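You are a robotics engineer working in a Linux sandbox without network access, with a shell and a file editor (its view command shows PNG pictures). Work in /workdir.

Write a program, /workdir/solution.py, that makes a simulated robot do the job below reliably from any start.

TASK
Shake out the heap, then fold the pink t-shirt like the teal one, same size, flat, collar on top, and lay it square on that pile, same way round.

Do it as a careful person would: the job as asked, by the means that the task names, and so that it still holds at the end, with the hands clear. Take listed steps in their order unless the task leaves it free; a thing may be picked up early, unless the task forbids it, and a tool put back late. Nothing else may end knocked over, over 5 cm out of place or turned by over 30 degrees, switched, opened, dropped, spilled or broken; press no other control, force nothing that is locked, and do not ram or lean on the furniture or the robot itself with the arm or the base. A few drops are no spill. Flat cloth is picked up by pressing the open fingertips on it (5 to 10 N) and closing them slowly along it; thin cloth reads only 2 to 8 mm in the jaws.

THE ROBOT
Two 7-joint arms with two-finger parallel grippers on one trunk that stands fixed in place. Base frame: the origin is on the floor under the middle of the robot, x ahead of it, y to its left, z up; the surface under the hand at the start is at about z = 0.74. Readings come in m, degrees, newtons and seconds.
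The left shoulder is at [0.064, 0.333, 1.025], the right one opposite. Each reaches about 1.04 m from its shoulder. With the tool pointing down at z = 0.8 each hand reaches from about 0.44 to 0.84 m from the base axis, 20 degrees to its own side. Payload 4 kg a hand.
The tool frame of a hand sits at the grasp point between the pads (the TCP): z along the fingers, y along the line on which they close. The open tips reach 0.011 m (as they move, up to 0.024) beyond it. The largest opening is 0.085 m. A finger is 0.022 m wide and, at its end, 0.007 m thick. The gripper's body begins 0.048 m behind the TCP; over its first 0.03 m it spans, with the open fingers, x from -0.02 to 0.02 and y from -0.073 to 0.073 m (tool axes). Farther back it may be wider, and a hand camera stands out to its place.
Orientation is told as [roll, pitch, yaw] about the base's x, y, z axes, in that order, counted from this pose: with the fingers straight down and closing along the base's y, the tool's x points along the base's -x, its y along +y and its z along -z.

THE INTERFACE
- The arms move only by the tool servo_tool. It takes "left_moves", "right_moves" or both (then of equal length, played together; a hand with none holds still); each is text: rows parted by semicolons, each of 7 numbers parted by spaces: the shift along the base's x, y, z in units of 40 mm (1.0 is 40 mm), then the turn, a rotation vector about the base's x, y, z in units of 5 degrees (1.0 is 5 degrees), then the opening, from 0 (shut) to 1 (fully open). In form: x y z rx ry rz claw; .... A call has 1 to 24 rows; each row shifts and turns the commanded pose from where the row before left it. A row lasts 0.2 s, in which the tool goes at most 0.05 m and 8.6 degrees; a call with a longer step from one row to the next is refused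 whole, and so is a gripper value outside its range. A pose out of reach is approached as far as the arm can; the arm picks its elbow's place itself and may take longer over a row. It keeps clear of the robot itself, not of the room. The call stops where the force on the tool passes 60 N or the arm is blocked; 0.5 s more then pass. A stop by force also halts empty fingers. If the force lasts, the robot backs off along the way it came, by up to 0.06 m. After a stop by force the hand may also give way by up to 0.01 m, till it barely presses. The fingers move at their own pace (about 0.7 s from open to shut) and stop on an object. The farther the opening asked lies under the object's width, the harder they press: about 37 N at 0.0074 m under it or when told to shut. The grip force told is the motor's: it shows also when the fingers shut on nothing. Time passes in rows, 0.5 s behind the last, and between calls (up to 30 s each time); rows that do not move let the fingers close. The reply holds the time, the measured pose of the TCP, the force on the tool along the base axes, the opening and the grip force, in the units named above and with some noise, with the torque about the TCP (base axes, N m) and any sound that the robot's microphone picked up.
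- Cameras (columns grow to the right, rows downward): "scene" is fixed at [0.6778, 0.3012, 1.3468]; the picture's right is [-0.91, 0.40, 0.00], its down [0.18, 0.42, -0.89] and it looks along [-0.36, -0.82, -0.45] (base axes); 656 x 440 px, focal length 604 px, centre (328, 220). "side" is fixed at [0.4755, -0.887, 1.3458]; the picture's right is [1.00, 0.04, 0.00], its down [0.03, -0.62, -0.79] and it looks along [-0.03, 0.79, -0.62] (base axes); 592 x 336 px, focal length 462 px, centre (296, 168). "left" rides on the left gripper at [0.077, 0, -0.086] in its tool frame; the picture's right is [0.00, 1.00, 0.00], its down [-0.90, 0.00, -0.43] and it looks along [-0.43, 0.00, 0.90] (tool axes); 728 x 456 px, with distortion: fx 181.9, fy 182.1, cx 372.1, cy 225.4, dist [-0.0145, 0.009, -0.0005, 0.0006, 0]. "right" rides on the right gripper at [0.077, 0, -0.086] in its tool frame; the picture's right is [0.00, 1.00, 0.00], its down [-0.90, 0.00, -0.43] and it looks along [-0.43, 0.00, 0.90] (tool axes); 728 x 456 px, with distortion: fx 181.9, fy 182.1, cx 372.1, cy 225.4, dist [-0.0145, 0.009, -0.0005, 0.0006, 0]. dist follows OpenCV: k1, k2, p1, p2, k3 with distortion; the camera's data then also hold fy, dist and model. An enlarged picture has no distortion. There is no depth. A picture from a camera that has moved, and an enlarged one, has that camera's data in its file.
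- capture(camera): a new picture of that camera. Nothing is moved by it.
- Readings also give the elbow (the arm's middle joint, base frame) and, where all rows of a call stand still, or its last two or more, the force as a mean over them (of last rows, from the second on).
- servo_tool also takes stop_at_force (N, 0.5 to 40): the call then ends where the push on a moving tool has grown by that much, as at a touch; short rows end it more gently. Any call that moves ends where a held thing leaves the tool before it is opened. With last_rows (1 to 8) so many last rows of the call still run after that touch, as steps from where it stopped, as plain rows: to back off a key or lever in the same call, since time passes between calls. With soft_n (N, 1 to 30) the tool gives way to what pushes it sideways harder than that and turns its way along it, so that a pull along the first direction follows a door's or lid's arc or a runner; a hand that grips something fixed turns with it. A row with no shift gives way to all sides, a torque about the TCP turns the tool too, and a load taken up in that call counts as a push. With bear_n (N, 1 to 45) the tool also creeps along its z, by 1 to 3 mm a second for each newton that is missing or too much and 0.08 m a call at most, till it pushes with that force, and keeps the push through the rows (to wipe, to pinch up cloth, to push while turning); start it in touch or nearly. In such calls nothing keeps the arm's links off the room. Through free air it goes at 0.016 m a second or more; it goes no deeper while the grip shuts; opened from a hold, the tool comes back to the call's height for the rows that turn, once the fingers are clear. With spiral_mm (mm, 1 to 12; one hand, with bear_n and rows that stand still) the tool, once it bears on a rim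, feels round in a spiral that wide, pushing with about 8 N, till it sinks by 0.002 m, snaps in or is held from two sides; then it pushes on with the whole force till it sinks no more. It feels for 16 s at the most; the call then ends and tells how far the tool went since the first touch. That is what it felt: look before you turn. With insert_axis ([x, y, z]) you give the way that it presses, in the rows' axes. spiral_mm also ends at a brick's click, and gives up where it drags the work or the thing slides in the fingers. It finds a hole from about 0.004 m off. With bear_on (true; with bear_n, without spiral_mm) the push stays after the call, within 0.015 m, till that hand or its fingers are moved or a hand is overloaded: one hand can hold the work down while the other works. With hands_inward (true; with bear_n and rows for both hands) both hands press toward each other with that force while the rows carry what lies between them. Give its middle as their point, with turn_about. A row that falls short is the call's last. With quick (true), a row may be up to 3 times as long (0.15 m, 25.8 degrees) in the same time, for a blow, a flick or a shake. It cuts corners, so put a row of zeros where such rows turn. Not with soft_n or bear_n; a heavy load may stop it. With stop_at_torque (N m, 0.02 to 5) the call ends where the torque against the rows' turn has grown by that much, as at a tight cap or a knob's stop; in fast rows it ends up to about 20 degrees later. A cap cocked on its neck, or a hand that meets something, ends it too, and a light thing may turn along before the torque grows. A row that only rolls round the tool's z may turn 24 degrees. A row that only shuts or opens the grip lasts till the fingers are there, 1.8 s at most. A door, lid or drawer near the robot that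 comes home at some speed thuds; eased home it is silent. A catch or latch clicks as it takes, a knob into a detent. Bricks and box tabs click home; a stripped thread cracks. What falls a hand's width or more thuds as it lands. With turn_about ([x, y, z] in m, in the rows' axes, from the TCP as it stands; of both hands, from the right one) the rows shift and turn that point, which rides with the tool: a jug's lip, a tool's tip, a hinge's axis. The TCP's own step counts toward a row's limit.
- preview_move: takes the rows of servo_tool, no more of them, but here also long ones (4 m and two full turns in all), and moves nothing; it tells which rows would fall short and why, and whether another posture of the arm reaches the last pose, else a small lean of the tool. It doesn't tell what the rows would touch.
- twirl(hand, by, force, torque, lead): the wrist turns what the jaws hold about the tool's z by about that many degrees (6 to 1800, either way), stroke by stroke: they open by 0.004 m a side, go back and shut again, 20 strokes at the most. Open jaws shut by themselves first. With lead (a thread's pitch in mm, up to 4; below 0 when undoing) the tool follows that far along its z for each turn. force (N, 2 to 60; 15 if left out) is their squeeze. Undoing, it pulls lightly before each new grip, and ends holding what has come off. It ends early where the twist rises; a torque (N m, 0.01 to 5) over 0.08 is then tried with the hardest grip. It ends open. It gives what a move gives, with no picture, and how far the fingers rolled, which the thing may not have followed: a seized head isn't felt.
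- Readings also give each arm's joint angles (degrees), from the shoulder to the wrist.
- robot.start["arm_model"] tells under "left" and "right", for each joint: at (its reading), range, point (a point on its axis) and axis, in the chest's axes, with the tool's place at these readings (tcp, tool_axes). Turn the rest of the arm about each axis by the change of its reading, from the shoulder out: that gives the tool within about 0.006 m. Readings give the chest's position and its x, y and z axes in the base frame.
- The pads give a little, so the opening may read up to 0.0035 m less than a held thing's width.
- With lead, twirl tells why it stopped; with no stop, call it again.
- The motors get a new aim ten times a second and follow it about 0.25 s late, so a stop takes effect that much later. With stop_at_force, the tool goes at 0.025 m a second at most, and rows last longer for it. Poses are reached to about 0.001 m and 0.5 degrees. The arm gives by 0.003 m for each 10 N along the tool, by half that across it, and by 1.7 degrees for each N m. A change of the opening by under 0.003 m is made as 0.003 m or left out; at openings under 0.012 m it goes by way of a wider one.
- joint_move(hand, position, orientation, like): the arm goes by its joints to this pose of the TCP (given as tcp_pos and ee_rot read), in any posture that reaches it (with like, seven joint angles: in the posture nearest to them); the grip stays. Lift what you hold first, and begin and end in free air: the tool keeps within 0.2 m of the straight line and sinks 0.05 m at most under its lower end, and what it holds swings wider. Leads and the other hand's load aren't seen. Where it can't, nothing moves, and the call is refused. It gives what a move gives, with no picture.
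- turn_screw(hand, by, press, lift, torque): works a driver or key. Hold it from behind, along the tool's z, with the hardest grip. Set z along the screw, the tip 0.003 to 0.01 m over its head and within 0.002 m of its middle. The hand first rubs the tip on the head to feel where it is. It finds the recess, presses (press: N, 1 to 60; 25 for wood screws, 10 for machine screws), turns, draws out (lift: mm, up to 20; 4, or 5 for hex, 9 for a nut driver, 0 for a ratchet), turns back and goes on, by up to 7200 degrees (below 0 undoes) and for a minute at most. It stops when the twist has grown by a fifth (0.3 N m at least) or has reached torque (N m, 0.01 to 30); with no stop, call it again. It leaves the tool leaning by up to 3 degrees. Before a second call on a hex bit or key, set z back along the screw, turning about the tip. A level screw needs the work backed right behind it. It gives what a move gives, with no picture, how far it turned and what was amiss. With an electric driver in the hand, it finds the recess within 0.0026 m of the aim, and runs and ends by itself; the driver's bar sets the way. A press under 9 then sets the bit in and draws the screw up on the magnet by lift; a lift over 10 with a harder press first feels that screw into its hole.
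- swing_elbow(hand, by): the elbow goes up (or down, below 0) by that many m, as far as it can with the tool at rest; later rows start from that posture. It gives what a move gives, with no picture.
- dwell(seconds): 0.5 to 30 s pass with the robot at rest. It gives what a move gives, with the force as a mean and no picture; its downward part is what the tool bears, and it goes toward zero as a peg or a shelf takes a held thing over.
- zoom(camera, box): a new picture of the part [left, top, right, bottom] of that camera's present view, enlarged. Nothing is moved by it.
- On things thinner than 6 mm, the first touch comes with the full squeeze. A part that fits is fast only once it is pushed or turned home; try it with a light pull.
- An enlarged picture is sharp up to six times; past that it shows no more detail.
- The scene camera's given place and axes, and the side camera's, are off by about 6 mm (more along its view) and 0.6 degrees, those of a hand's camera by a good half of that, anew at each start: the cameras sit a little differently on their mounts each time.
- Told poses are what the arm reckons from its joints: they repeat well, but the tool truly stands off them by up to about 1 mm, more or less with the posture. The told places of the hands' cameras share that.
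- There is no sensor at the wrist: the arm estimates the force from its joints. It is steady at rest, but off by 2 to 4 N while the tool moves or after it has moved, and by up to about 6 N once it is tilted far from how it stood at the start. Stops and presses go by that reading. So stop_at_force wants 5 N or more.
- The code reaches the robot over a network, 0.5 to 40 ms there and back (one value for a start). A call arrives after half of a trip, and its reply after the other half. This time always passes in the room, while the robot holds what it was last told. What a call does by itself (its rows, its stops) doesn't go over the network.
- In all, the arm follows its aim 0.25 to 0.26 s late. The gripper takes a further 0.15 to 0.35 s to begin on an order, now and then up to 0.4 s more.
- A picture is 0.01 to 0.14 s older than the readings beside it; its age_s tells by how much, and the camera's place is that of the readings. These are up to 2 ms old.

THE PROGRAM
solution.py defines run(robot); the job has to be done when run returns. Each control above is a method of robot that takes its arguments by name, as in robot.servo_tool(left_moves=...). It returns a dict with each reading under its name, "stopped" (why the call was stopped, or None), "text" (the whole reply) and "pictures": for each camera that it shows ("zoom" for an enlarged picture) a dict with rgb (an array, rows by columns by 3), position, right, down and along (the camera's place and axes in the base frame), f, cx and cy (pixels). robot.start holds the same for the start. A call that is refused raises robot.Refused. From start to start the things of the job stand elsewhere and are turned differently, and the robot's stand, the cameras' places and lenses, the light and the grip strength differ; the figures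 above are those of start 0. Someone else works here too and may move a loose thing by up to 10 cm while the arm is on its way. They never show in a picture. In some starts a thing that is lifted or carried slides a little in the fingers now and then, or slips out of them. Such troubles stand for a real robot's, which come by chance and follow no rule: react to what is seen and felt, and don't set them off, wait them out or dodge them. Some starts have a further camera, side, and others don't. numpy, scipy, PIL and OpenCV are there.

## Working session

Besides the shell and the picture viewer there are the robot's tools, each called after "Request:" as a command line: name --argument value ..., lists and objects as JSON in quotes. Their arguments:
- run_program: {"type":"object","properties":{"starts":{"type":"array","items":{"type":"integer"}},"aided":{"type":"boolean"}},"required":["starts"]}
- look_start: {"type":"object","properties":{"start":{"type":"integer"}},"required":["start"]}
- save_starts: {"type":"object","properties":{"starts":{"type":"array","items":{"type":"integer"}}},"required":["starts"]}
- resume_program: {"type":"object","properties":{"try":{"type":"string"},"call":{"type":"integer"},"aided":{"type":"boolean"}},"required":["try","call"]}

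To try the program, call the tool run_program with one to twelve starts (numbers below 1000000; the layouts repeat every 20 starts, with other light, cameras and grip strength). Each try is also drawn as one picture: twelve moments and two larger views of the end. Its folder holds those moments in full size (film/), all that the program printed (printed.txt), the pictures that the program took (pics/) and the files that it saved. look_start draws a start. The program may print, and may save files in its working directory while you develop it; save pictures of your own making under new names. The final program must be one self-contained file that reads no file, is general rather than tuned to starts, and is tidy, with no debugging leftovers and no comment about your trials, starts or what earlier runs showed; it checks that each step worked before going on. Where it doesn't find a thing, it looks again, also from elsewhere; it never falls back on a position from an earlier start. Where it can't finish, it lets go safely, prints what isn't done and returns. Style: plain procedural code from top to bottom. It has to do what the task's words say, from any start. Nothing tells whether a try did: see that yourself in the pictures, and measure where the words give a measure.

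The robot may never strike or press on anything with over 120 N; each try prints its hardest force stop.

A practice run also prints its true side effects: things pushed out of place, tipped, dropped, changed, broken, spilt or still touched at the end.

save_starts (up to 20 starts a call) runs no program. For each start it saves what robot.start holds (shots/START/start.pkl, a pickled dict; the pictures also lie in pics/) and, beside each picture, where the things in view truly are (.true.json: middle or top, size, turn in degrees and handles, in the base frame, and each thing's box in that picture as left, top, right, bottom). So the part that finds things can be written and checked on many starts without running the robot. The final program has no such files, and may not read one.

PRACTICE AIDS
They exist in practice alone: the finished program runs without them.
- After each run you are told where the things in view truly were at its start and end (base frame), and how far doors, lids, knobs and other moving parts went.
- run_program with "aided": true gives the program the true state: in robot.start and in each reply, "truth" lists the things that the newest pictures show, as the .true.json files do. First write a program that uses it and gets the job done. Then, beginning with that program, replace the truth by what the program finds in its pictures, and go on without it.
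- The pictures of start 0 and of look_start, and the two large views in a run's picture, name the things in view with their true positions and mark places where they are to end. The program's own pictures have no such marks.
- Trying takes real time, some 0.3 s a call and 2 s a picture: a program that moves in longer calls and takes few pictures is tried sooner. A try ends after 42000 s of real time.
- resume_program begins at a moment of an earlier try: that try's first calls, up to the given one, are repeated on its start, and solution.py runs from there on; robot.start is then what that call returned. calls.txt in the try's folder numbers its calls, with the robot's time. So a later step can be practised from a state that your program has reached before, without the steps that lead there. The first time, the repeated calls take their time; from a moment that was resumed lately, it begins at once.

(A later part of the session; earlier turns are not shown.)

View /workdir/view/a.png

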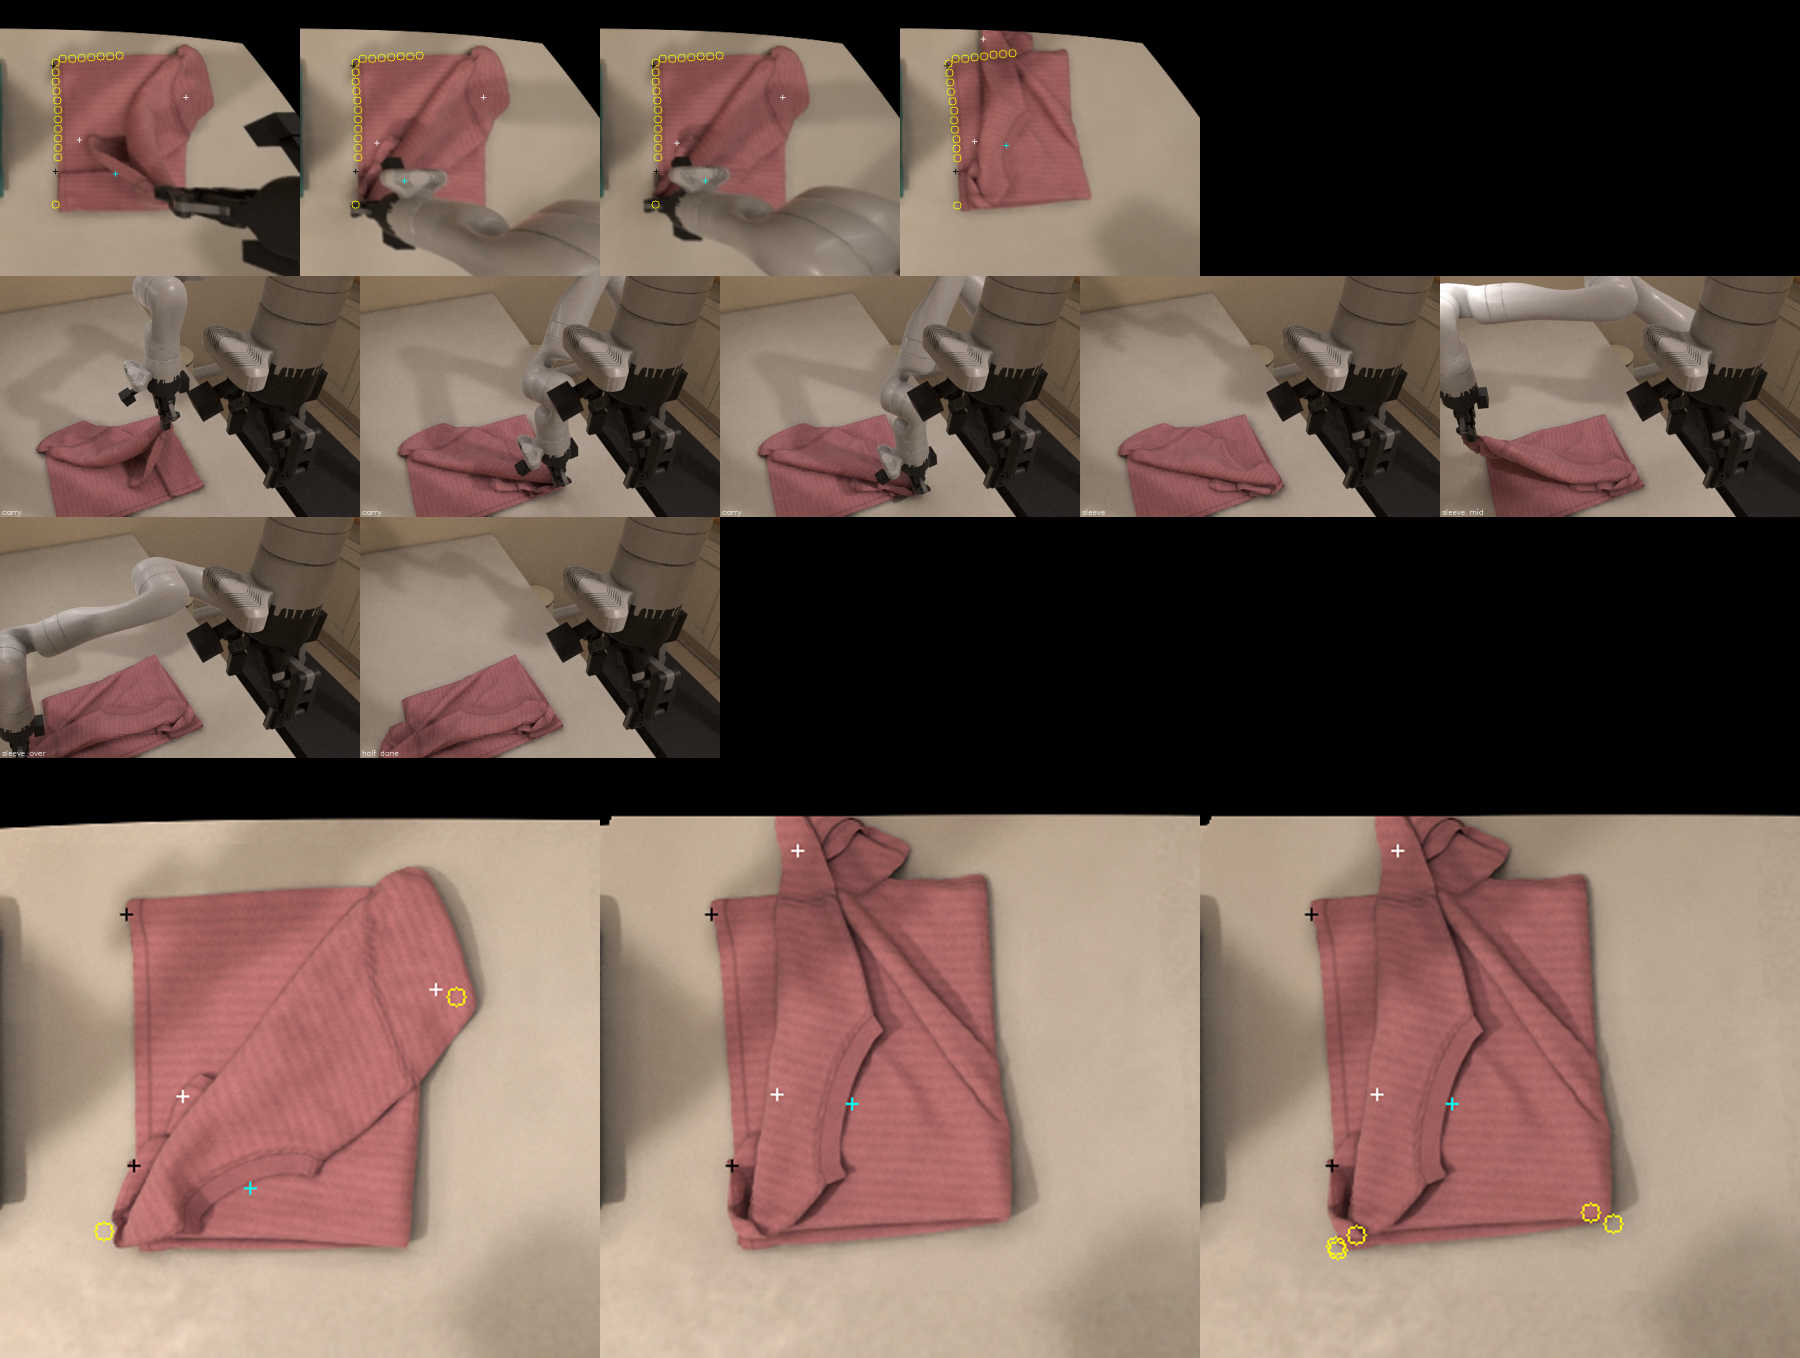

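```bash
cd /workdir; grep -n "^def " runs/009_start0/solution.py | tr '\n' ' ' | cut -c1-3000; echo; awk '/^def hem_holds/,/^def best_tip/' runs/009_start0/solution.py | cut -c1-200; for r in runs/009_start*; do echo $r $(ls $r/v*.png | sed 's/.*\/v[0-9]*_//; s/.png//' | grep -v pile | tr '\n' ' '); done; for r in runs/010_start*; do echo $r $(ls $r/v*.png | sed 's/.*\/v[0-9]*_//; s/.png//' | grep -v pile | tr '\n' ' '); done
```

```text
36:def log(*a):  #D 38:def told(tag, hands):  #D 42:def truth(name="pink"):  #D 45:def late(limit):  #D 47:def variant(*options, by=1):  #D 49:def keep(tag, seen, fit=None, spots=()):  #D 58:def turned(state): 63:def pointing(state): 69:def tcp(state): 73:def xyz(spot, height): 77:def unit(z): 81:def degrees(z): 85:def outward(hand, spot): 90:def reaches(hand, spot): 94:def strain(hand, states): 100:def within_reach(hand, state): 114:def way(place=None, heading=None, tilt=None, lean=None, grip=None, rows=1): 119:def steps_of(states): 125:def resume(hand): 134:def move(ways, step=0.048, tag="", **options): 169:def here(hand): 173:def to_lookout(hand): 189:def feel_height(hand, spot, about): 205:def holds(hand): 209:def check_hold(hands): 214:def shut(hands): 220:def pinch(targets, opening=0.55, surface=None, over=0.05): 238:def let_go(away, opening=0.5): 246:def project(camera, points): 261:def blur(a, sigma): 267:def colours(camera, points): 272:def picture(hand, box=None): 281:def snap(hand, tag):  #D 285:def snaps(tag):  #D 289:def is_pink(rgb): 295:def is_teal(rgb): 300:def solid(mask): 310:def depth_in(mask): 317:def at(chart, spots, *more): 324:def slope(chart): 329:def plan_view(hand, height, colour, tiles=2): 353:def read(view, colour): 375:def look_at_shirt(height=0.004, tiles=2): 381:def rectangle(mask): 389:def find_pile(): 398:def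 hanging_length(hand): 411:def dots(corners, gap=0.02): 421:def both_sides(points): 425:def drawing(half): 439:def mirror(spots, crease): 444:def beside(spots, crease): 448:def laid(points, directions, origin, axis, crease): 456:def line_at(seen, spots, run): 460:def on_outline(seen, spots, out, slack): 464:def likeness(seen, origin, axis, hidden, crease, slack): 483:def fit_shirt(seen, crease): 519:def on_table(fit, points, directions=1): 523:def sided(points, side): 527:def top_edge(out): 532:def just_inside(seen, spot, inset): 538:def free_hold(seen, fit, point, inward): 550:def side_holds(seen, fit): 570:def open_side(fit): 574:def lies_flat(seen, fit): 585:def neckline(seen, nape, axis): 594:def best_tip(seen, avoid): 609:def tip_hold(mask, tip): 615:def heading_along(hand, spot, direction): 623:def aloft(hand, spot, height, tilt=None): 627:def hang_up(height): 639:def lay_bundle(length): 648:def stretch(span, longest): 661:def abreast(x, y, span, height, heading, tilt): 666:def together(*pairs): 670:def spread_by_ends(length): 702:def lay_by_side(holds_, x, exact): 723:def shake_out(): 773:def put_down(): 790:def fold_side(seen, fit): 805:def near_edge(seen, guess): 822:def fold_in_half(crease, collar_left): 842:def hold_edge(centre, direction, span, height, leans, tilts): 848:def high_pose(): 853:def lift_package(crease, collar_left, overlap): 882:def lay_on_pile(span, side, trim): 910:def inspect(side): 925:def lift_again(seen, grips, side): 939:def prepare(robot): 956:def run(robot): 

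runs/009_start0 tip tip side tip side fold_side half end
runs/009_start1 heap tip side tip side fold_side half end
runs/009_start10 tip side side tip side side fold_side half lift result result result
runs/009_start11 heap
runs/009_start2 tip tip tip tip side fold_side half lift result result end
runs/009_start3 heap tip tip tip side
runs/009_start4 tip tip tip tip side fold_side half lift result result end
runs/009_start5 heap tip side end
runs/009_start6 tip end
runs/009_start7 heap tip tip tip end
runs/009_start8 tip tip tip tip tip side fold_side half lift result result result
runs/009_start9 heap
runs/010_start12 tip tip side fold_side half side fold_side half hover hover lift result
runs/010_start13 tip tip shoulder shoulder side fold_side half hover hover lift result
runs/010_start14 tip tip shoulder side side fold_side half hover hover lift result
runs/010_start15 tip tip shoulder tip tip side tip
runs/010_start16 tip tip shoulder side fold_side half hover hover lift
runs/010_start17 tip tip side side fold_side half hover hover lift result
runs/010_start18 tip tip tip shoulder side fold_side half hover hover tip
runs/010_start19 tip tip side side fold_side half hover hover lift tip
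runs/010_start20 tip tip tip side side fold_side half hover hover lift result
runs/010_start21 tip side side side side shoulder side side fold_side half shoulder
runs/010_start22 tip side shoulder side fold_side half hover hover lift result
runs/010_start23 tip shoulder side side fold_side half hover hover lift result
```

```bash
cd /workdir; ls; ls dev; ls runs; wc -l dev/main.py solution.py; nproc; free -g
```

```text
dev
pics
runs
shots
solution.py
start0
view
__pycache__
brief.sh
draw.py
fit.py
j.sh
kin.py
lib0.py
lib1.py
logs.py
main.py
main_r1.py
main_r2.py
mock.py
mock0.py
mosaic.py
pp.py
replay.py
see.py
sheet.py
t1.py
t2.py
t3.py
t4.py
t5.py
t6.py
t7.py
util.py
002_start0
003_start0
003_start1
003_start3
003_start4
004_start0
004_start1
005_start0
005_start1
005_start10
005_start11
005_start2
005_start3
005_start4
005_start5
005_start6
005_start7
005_start8
005_start9
006_start12
006_start13
007_start14
008_start12
008_start13
008_start14
008_start15
008_start16
008_start17
008_start18
008_start19
009_start0
009_start1
009_start10
009_start11
009_start2
009_start3
009_start4
009_start5
009_start6
009_start7
009_start8
009_start9
010_start12
010_start13
010_start14
010_start15
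010_start16
010_start17
010_start18
010_start19
010_start20
010_start21
010_start22
010_start23
011_start17
012_start17
013_start17
014_start17
  1280 dev/main.py
  1280 solution.py
  2560 total
2
               total        used        free      shared  buff/cache   available
Mem:               3           0           3           0           0           3
Swap:              0           0           0
```

```bash
cd /workdir; sed -n 1,450p dev/main.py
```

```text
"""Shake out the pink t-shirt, fold it like the teal one and lay it on that pile.

Places on the table are complex numbers, x + iy in the base frame. Places on the shirt are
complex too: the way up from the hem + i times the way out from the middle.
"""
import time

import cv2
import numpy as np
from scipy.spatial.transform import Rotation
import os, traceback, pickle  #D
cv2.setNumThreads(1)
np.set_printoptions(precision=3, suppress=True, linewidth=200)  #D

HANDS = ("left", "right")
LOOK = {"left": ([0.44, 0.0, 1.17], [26, 25, -38, 56, 20, 102, -57]),
        "right": ([0.42, -0.62, 1.22], [-47, 24, -20, 42, 9, 112, 32])}
TIP = 0.02            # cloth is held this far beyond the TCP
WRIST = 0.33          # from there back to the wrist
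REACH = 0.955         # from the shoulder to a place on the table
INSET = 0.018         # from the first fold to where its end is pinched
OVERLAP = 0.042       # the hem ends this far short of the shoulder
LAST_START, LAST_STEP = 28000, 38000   # seconds after which no new fold, and no new step, is begun

RES, X0, Y0, NX, NY = 0.002, 0.10, -1.36, 450, 830
GX, GY = np.meshgrid(X0 + RES * np.arange(NX), Y0 + RES * np.arange(NY), indexing="ij")
GRID = GX + 1j * GY

HEM, ARMPIT, CUFF, SLEEVE = 0.247j, 0.409 + 0.247j, 0.395 + 0.297j, 0.534 + 0.362j
SHOULDER, NECK, COLLAR, NAPE = 0.621 + 0.183j, 0.660 + 0.091j, 0.676 + 0.077j, 0.657 + 0j
OUTLINE = [0j, HEM, ARMPIT, CUFF, SLEEVE, SHOULDER, NECK, COLLAR, 0.66 + 0.04j, NAPE]
SHEET = 0.2 - 0.55j   # where a drawing of the shirt lies in the grid

now = {}


class Trouble(Exception):
    """A step did not go as planned."""


def log(*a):  #D
    print(*[np.round(v, 3) if isinstance(v, (float, complex)) else v for v in a], file=open("log.txt", "a"))  #D
def told(tag, hands):  #D
    t = time.time(); r = now  #D
    log(f"[{tag}] real {t - now['last']:.0f} sim {r['time']:.1f} (+{r['time'] - now['sim']:.1f})", r.get("stopped") or "", *[f"\n     {h[0]}:{r[h + '_tcp_pos']} F{r[h + '_ft_force']} w{r[h + '_grip_width']} g{r[h + '_gripper_force']} q{np.round(r[h + '_joint angles']).astype(int).tolist()} {np.round(now['aim'][h][3:6])}" for h in hands])  #D
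    now["last"], now["sim"] = t, r["time"]  #D
def truth(name="pink"):  #D
    t = now.get("truth") or []  #D
    return next((x for x in (t["things"] if isinstance(t, dict) else t) if name in x["name"]), {})  #D
def late(limit):  #D
    if time.time() - now["t0"] > limit: raise TimeoutError("late")  #D
def variant(*options, by=1):  #D
    return options[now["id"] // by % len(options)]  #D
def keep(tag, seen, fit=None, spots=()):  #D
    now["kept"] += 1; name = f"{now['kept']:02d}_{tag}"  #D
    im = np.clip(seen["view"], 0, 255).astype(np.uint8)  #D
    cv2.imwrite(f"v{name}.png", im[..., ::-1]); pickle.dump((fit, spots, truth(), now.get("crease")), open(f"v{name}.pkl", "wb"))  #D
    log("  kept", name, "area", seen["mask"].sum() * RES ** 2, {k: v for k, v in truth().items() if k != "box"})  #D


# ---------------------------------------------------------------- moving the hands

def turned(state):
    """Orientation of a hand state: x, y, z of the grip, heading, tilt, lean, opening."""
    return Rotation.from_euler("ZXY", [state[3], state[5], -state[4]], degrees=True) * Rotation.from_euler("z", 180, degrees=True)


def pointing(state):
    heading, tilt, lean = np.radians(state[3:6])
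    flat = (np.sin(tilt) + 1j * np.cos(tilt) * np.sin(lean)) * np.exp(1j * heading)
    return np.array([flat.real, flat.imag, -np.cos(tilt) * np.cos(lean)])


def tcp(state):
    return state[:3] - TIP * pointing(state)


def xyz(spot, height):
    return np.array([spot.real, spot.imag, height])


def unit(z):
    return z / (np.abs(z) + 1e-12)


def degrees(z):
    return float(np.degrees(np.angle(z)))


def outward(hand, spot):
    """From the shoulder to a place on the table."""
    return spot - complex(*now["shoulder"][hand][:2])


def farthest_x(hand, y, height, reach):
    """How far ahead a hand gets at this y and this height over the table."""
    _, aside, up = [0, y, now["table"] + height] - now["shoulder"][hand]
    return now["shoulder"][hand][0] + np.sqrt(max(reach ** 2 - aside ** 2 - up ** 2, 0))


def on_pile(spots):
    """How far places lie inside the pile's rectangle; below zero outside it."""
    pile = now["pile"]
    local = (spots - pile["middle"]) / pile["axis"]
    return np.minimum(pile["length"] / 2 - abs(local.real), pile["width"] / 2 - abs(local.imag))


def reaches(hand, spot):
    """Whether the hand can pinch cloth at this place of the table."""
    return 0.215 < spot.real < farthest_x(hand, spot.imag, 0.01, REACH) and on_pile(spot) < -0.023


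def strain(hand, states):
    """How far the wrist is outside its easy reach, or too near the other shoulder."""
    wrists = states[:3].T - WRIST * pointing(states).T
    span = {h: np.linalg.norm(wrists - now["shoulder"][h], axis=-1) for h in HANDS}
    other = span[HANDS[hand == "left"]]
    return abs(span[hand] - np.clip(span[hand], 0.39, 0.70)) + np.maximum(0.23 - other, 0)


def within_reach(hand, state):
    """Keep clear of the wall shelf, and swing the hand till its wrist is in easy reach."""
    state = state.copy()
    state[0] = min(state[0], np.interp(state[2] - now["table"], [0.50, 0.54, 0.60, 0.63], [0.82, 0.73, 0.70, 0.60]))
    free = np.array([1.0, 1.0, np.clip((state[2] - now["table"] - 0.03) / 0.1, 0, 1)])
    for _ in range(60):
        excess, *swung = strain(hand, state[:, None] + 0.1 * np.eye(7, 4, -2) * [0, 1, 1, 1])
        gain = free * (np.array(swung) - excess) / 0.1
        if excess < 0.001 or np.linalg.norm(gain) < 4e-4:
            break
        state[3:6] -= min(excess / np.linalg.norm(gain), 2) * gain / np.linalg.norm(gain)
    return state


def way(place=None, heading=None, tilt=None, lean=None, grip=None, rows=1):
    """A waypoint; what is left out stays as it is."""
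    return np.array([*([np.nan] * 3 if place is None else place), heading, tilt, lean, grip, rows], float)


def steps_of(states):
    turns = [turned(s) for s in states]
    return [(tcp(b) - tcp(a), (rb * ra.inv()).as_rotvec(degrees=True))
            for a, b, ra, rb in zip(states, states[1:], turns, turns[1:])]


def resume(hand):
    """Carry on from where the hand truly is."""
    pose = Rotation.from_euler("xyz", now[hand + "_ee_rot"], degrees=True)
    heading, lean, tilt = (pose * Rotation.from_euler("z", 180, degrees=True)).as_euler("ZXY", degrees=True)
    state = now["aim"][hand]
    state[3:6] = state[3] + (heading - state[3] + 180) % 360 - 180, -tilt, lean
    state[:3] = np.array(now[hand + "_tcp_pos"]) + TIP * pointing(state)


def control(name, **arguments):
    """Use one of the robot's controls and note its readings."""
    robot = now["robot"]
    try:
        now.update(getattr(robot, name)(**arguments))
    except robot.Refused as refusal:
        log("REFUSED", name, refusal)  #D
        now.update(robot.dwell(seconds=0.5))
        for hand in HANDS:
            resume(hand)
        raise Trouble(str(refusal))


def strides(path, step):
    """How many times too long each step of the hands is."""
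    return np.max([[max(np.linalg.norm(shift) / step, np.linalg.norm(turn) / min(25, 170 * step))
                    for shift, turn in steps_of(states)] for states in path.values()], axis=0)


def plan(ways, step):
    """The states that the hands pass together, by at most step from one to the next."""
    path = {h: [now["aim"][h]] for h in ways}
    for leg in zip(*ways.values()):
        ends = {h: within_reach(h, np.where(np.isnan(w[:7]), path[h][-1], w[:7])) for h, w in zip(ways, leg)}
        rows = int(max(w[7] for w in leg))
        for _ in range(3):
            part = {h: path[h][-1:] + [within_reach(h, s) for s in np.linspace(path[h][-1], ends[h], rows + 1)[1:]] for h in ways}
            if strides(part, step).max() <= 1:
                break
            rows = int(np.ceil(rows * strides(part, step).max()))
        for h in ways:
            path[h] += part[h][1:]
    while strides(path, step).max() > 1:
        k = strides(path, step).argmax()
        for states in path.values():
            states.insert(k + 1, (states[k] + states[k + 1]) / 2)
    return path


def move(ways, step=0.048, tag="", **options):
    """Lead the hands through their waypoints, in calls that are kept short."""
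    path = plan(ways, step)
    count = len(next(iter(path.values()))) - 1
    for rows in np.array_split(np.arange(count), np.ceil(count / 13)):
        moves = {}
        for h in ways:
            part = path[h][rows[0]:rows[-1] + 2]
            moves[h + "_moves"] = ";".join(" ".join(f"{v:.4f}" for v in [*shift / 0.04, *turn / 5, s[6]])
                                           for (shift, turn), s in zip(steps_of(part), part[1:]))
            now["aim"][h] = part[-1].copy()
        control("servo_tool", **moves, **options, **({"quick": True} if step > 0.05 else {}))
        told(f"{tag} {len(part) - 1}r", ways)  #D
        miss = max(np.linalg.norm(tcp(now["aim"][h]) - now[h + "_tcp_pos"]) for h in ways)
        if miss > 0.012: log("     SHORT", miss, [l for l in now["text"].split("\n") if not l.startswith(("left_", "right_", "chest", "time", "left joint", "right joint", "truth"))][:4])  #D
        if now["stopped"] or miss > 0.012:
            for h in ways:
                resume(h)
        if now["stopped"] and "stop_at_force" in options:
            return
        if now["stopped"] or miss > 0.04:
            raise Trouble(now["stopped"] or "a hand fell short")


def here(hand):
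    return now["aim"][hand][:3].copy()


def to_lookout(hand):
    """Open the hand and hold it over the table, with the elbow out to its own side."""
    place, posture = LOOK[hand]
    state = np.array([*place, 0, 5, 0, now["aim"][hand][6]], float)
    state[2] += now["table"] - 0.74
    if not np.allclose(state, now["aim"][hand]):
        control("joint_move", hand=hand, position=tcp(state).tolist(), like=posture,
                orientation=turned(state).as_euler("xyz", degrees=True).tolist())
        now["aim"][hand] = state
        told("lookout", [hand])  #D
        if now["stopped"]:
            resume(hand)
            raise Trouble(now["stopped"])
    if state[6] < 1:
        move({hand: [way(grip=1)]})


def to_lookouts():
    """Both hands; first the one that is farther from its own side."""
    for hand in HANDS[::-1] if here("right")[1] > -0.3 else HANDS:
        to_lookout(hand)


def feel_height(hand, spot, about):
    """Height of a surface, by touching it with the shut fingers."""
    move({hand: [way(xyz(spot, about + 0.06), degrees(outward(hand, spot)), 0, 0, 0)]}, 0.1, tag="feel")
    move({hand: [way(xyz(spot, about + 0.025))]}, stop_at_force=6, tag="feel")
    if not now["stopped"]:
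        move({hand: [way(xyz(spot, about - 0.02), rows=24)]}, stop_at_force=5, tag="feel")
    height, touched = now[hand + "_tcp_pos"][2] - 0.024, now["stopped"]
    log("  felt", height)  #D
    move({hand: [way(xyz(spot, about + 0.2))]}, 0.1, tag="feel")
    if not touched:
        raise Trouble("no surface where one was expected")
    return height


def holds(hand):
    return now[hand + "_grip_width"] > 0.0008


def check_hold(hands):
    if not all(holds(h) for h in hands):
        raise Trouble("the cloth is not in the fingers")


def pressing(hand, spot, heading, opening, surface):
    """The state in which the open fingertips press lightly on a surface."""
    length = np.interp(opening, [0, 0.25, 0.5, 0.75, 1], [0.024, 0.0239, 0.0222, 0.0179, 0.0107]) - TIP
    for turn in (0, -20, 20, -40, 40, -60, 60, 0):
        state = within_reach(hand, np.array([*xyz(spot, surface + 0.01), heading + turn, 0, 0, opening]))
        if strain(hand, state) < 0.003:
            break
    tilt = np.radians(state[4])
    ahead = 0.011 * np.cos(tilt) * np.clip(state[4] / 20, -1, 1) - length * np.sin(tilt)
    state[:3] = xyz(spot + ahead * np.exp(1j * np.radians(state[3])),
                    surface + length * np.cos(tilt) + 0.011 * abs(np.sin(tilt)) - 0.002)
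    return state


def pinch(targets, opening=0.55, surface=None, over=0.05):
    """Pinch the cloth, and again farther in where the fingers stay empty.

    A target is a place, a heading and the way inward. Returns the places that are held.
    """
    surface = now["table"] if surface is None else surface
    spots, empty = {}, list(targets)
    for deeper in (0, 0.008, 0.018):
        spots.update({h: targets[h][0] + deeper * targets[h][2] for h in empty})
        down = {h: pressing(h, spots[h], targets[h][1], opening, surface) for h in empty}
        above = {h: way(s[:3] + [0, 0, 0.028], *s[3:]) for h, s in down.items()}
        if deeper:
            log("  again", empty)  #D
            move({h: [way(here(h) + [0, 0, 0.028]), way(grip=opening), above[h]] for h in empty}, tag="over")
        else:
            move({h: [way(s[:3] + [0, 0, over + 0.05], *s[3:]), above[h]] for h, s in down.items()}, 0.12, tag="over")
        move({h: [way(s[:3], *s[3:], rows=2)] for h, s in down.items()}, stop_at_force=25, tag="down")
        for _ in range(3):
            move({h: [way(here(h) + [0, 0, 0.001], grip=0)] for h in empty}, tag="shut")
            if all(now[h + "_grip_width"] < 0.016 for h in empty):
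                break
        empty = [h for h in targets if not holds(h)]
        if not empty:
            return spots
    raise Trouble("the fingers got no cloth")


def let_go(away, opening=0.5):
    """Open the fingers, then draw each hand off the way that away gives for it."""
    move({h: [way(grip=opening), way(here(h) + xyz(0.004 * d, 0.003)), way(here(h) + xyz(0.02 * d, 0.03), rows=2),
              way(here(h) + xyz(0.03 * d, 0.17))] for h, d in away.items()}, 0.08, tag="let go")


# ---------------------------------------------------------------- seeing

def project(camera, points):
    offset = np.asarray(points, float) - camera["position"]
    depth = offset @ camera["along"]
    depth = np.where(depth > 1e-3, depth, np.nan)
    x, y = offset @ camera["right"] / depth, offset @ camera["down"] / depth
    if camera.get("dist") is not None:
        k1, k2, p1, p2, k3 = camera["dist"]
        r2 = np.where(x * x + y * y > 7, np.nan, x * x + y * y)
        scale = 1 + k1 * r2 + k2 * r2 ** 2 + k3 * r2 ** 3
        x, y = (x * scale + 2 * p1 * x * y + p2 * (r2 + 2 * x * x),
                y * scale + p1 * (r2 + 2 * y * y) + 2 * p2 * x * y)
    pixels = np.stack([camera["f"] * x + camera["cx"], camera.get("fy", camera["f"]) * y + camera["cy"]], -1)
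    return np.nan_to_num(pixels, nan=-9).astype(np.float32)


def blur(a, sigma):
    if np.iscomplexobj(a):
        return blur(a.real, sigma) + 1j * blur(a.imag, sigma)
    return cv2.GaussianBlur(a.astype(np.float32), (0, 0), sigma)


def colours(camera, points):
    pixels = project(camera, points)
    return cv2.remap(blur(camera["rgb"], 0.3 + camera["f"] / 1500), pixels[..., 0], pixels[..., 1], cv2.INTER_LINEAR)


def picture(hand, box=None):
    if box is None:
        reply = now["robot"].capture(camera=hand)
    else:
        reply = now["robot"].zoom(camera=hand, box=[int(v) for v in box])
    now["truth"] = reply.get("truth")  #D
    return reply["pictures"][hand if box is None else "zoom"]


def snap(hand, tag):  #D
    picture(hand); log("   pic", sorted(os.listdir("pics"))[-1], tag, {k: v for k, v in truth().items() if k in ("own_corners", "neck", "lies_open")})  #D


def snaps(tag):  #D
    for c in ("scene", "right", "left"): snap(c, tag)  #D


def is_pink(rgb):
    rgb = blur(rgb, 0.6) + 4
    red, yellow = np.log(rgb[..., 0] / rgb[..., 1]), np.log(rgb[..., 1] / rgb[..., 2])
    return (red - yellow > 0.2) & (red > 0.25) & (red < 1.0) & (yellow < 0.3) & (rgb[..., 0] > 35)


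def is_teal(rgb):
    rgb = blur(rgb, 0.6) + 4
    return (np.log(rgb[..., 1] / rgb[..., 0]) > 0.2) & (rgb[..., 1] > 25)


def solid(mask):
    """The largest patch of a mask, with its holes filled."""
    mask = cv2.morphologyEx(mask.astype(np.uint8), cv2.MORPH_CLOSE, np.ones((3, 3), np.uint8))
    rims = cv2.findContours(mask, cv2.RETR_EXTERNAL, cv2.CHAIN_APPROX_SIMPLE)[0]
    patch = np.zeros(mask.shape, np.uint8)
    if rims:
        cv2.drawContours(patch, [max(rims, key=cv2.contourArea)], -1, 1, -1)
    return patch > 0


def depth_in(mask):
    """How far each cell lies inside the mask; below zero outside it."""
    mask = mask.astype(np.uint8)
    inside, outside = (np.minimum(cv2.distanceTransform(m, cv2.DIST_L2, 5), 999) for m in (mask, 1 - mask))
    return RES * (inside - outside + 0.5 - mask)


def at(chart, spots, *more):
    spots = np.asarray(spots)
    rows = np.clip(((spots.real - X0) / RES + 0.5).astype(int), 0, NX - 1)
    columns = np.clip(((spots.imag - Y0) / RES + 0.5).astype(int), 0, NY - 1)
    return chart[(rows, columns, *more)]


def slope(chart):
    along_x, along_y = np.gradient(chart)
    return along_x + 1j * along_y


def plane(height):
    return np.dstack([GX, GY, np.full_like(GX, height)])


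def patch(view, colour):
    return solid(colour(view) & (GX > 0.14))


def glance(hand, height, colour):
    """Where the thing of that colour lies, from a single picture."""
    camera = picture(hand)
    log("   pic", sorted(os.listdir("pics"))[-1], "glance", {k: v for k, v in truth().items() if k in ("own_corners", "neck", "lies_open")})  #D
    now["glance"] = colours(camera, plane(height))  #D
    return patch(colours(camera, plane(height)), colour)


def plan_view(hand, height, colour, tiles=2):
    """The table from straight above, enlarged where the thing of that colour lies."""
    points = plane(height)
    for hand in (hand, HANDS[hand == "left"]):
        whole = picture(hand)
        view = colours(whole, points)
        found = patch(view, colour)
        if found.sum() > 500:
            break
    else:
        raise Trouble("a shirt is in view of neither hand")
    log("   pic", sorted(os.listdir("pics"))[-1], "plan")  #D
    keep_truth = now["truth"]  #D
    pixels = project(whole, points[found])
    limit = np.array(whole["rgb"].shape[1::-1])
    cuts = np.linspace(np.maximum(pixels.min(0) - 10, 0), np.minimum(pixels.max(0) + 10, limit), tiles + 1)
    for i, j in np.ndindex(tiles, tiles):
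        box = np.clip([[cuts[i, 0] - 4, cuts[j, 1] - 4], [cuts[i + 1, 0] + 4, cuts[j + 1, 1] + 4]], 0, limit)
        close = picture(hand, box.ravel())
        pixels = project(close, points)
        shown = ((pixels > 2) & (pixels < np.array(close["rgb"].shape[1::-1]) - 3)).all(-1)
        sharp = colours(close, points)[shown]
        view[shown] = sharp * np.median((view[shown] + 1) / (sharp + 1), axis=0)
    now["truth"] = keep_truth  #D
    return view


def outline(mask):
    depth = depth_in(mask)
    return {"mask": mask, "depth": depth, "out": -unit(slope(blur(depth, 3)))}


def rim_of(seen):
    """Points along an outline, and the way outward at each."""
    rims = cv2.findContours(seen["mask"].astype(np.uint8), cv2.RETR_EXTERNAL, cv2.CHAIN_APPROX_NONE)[0]
```

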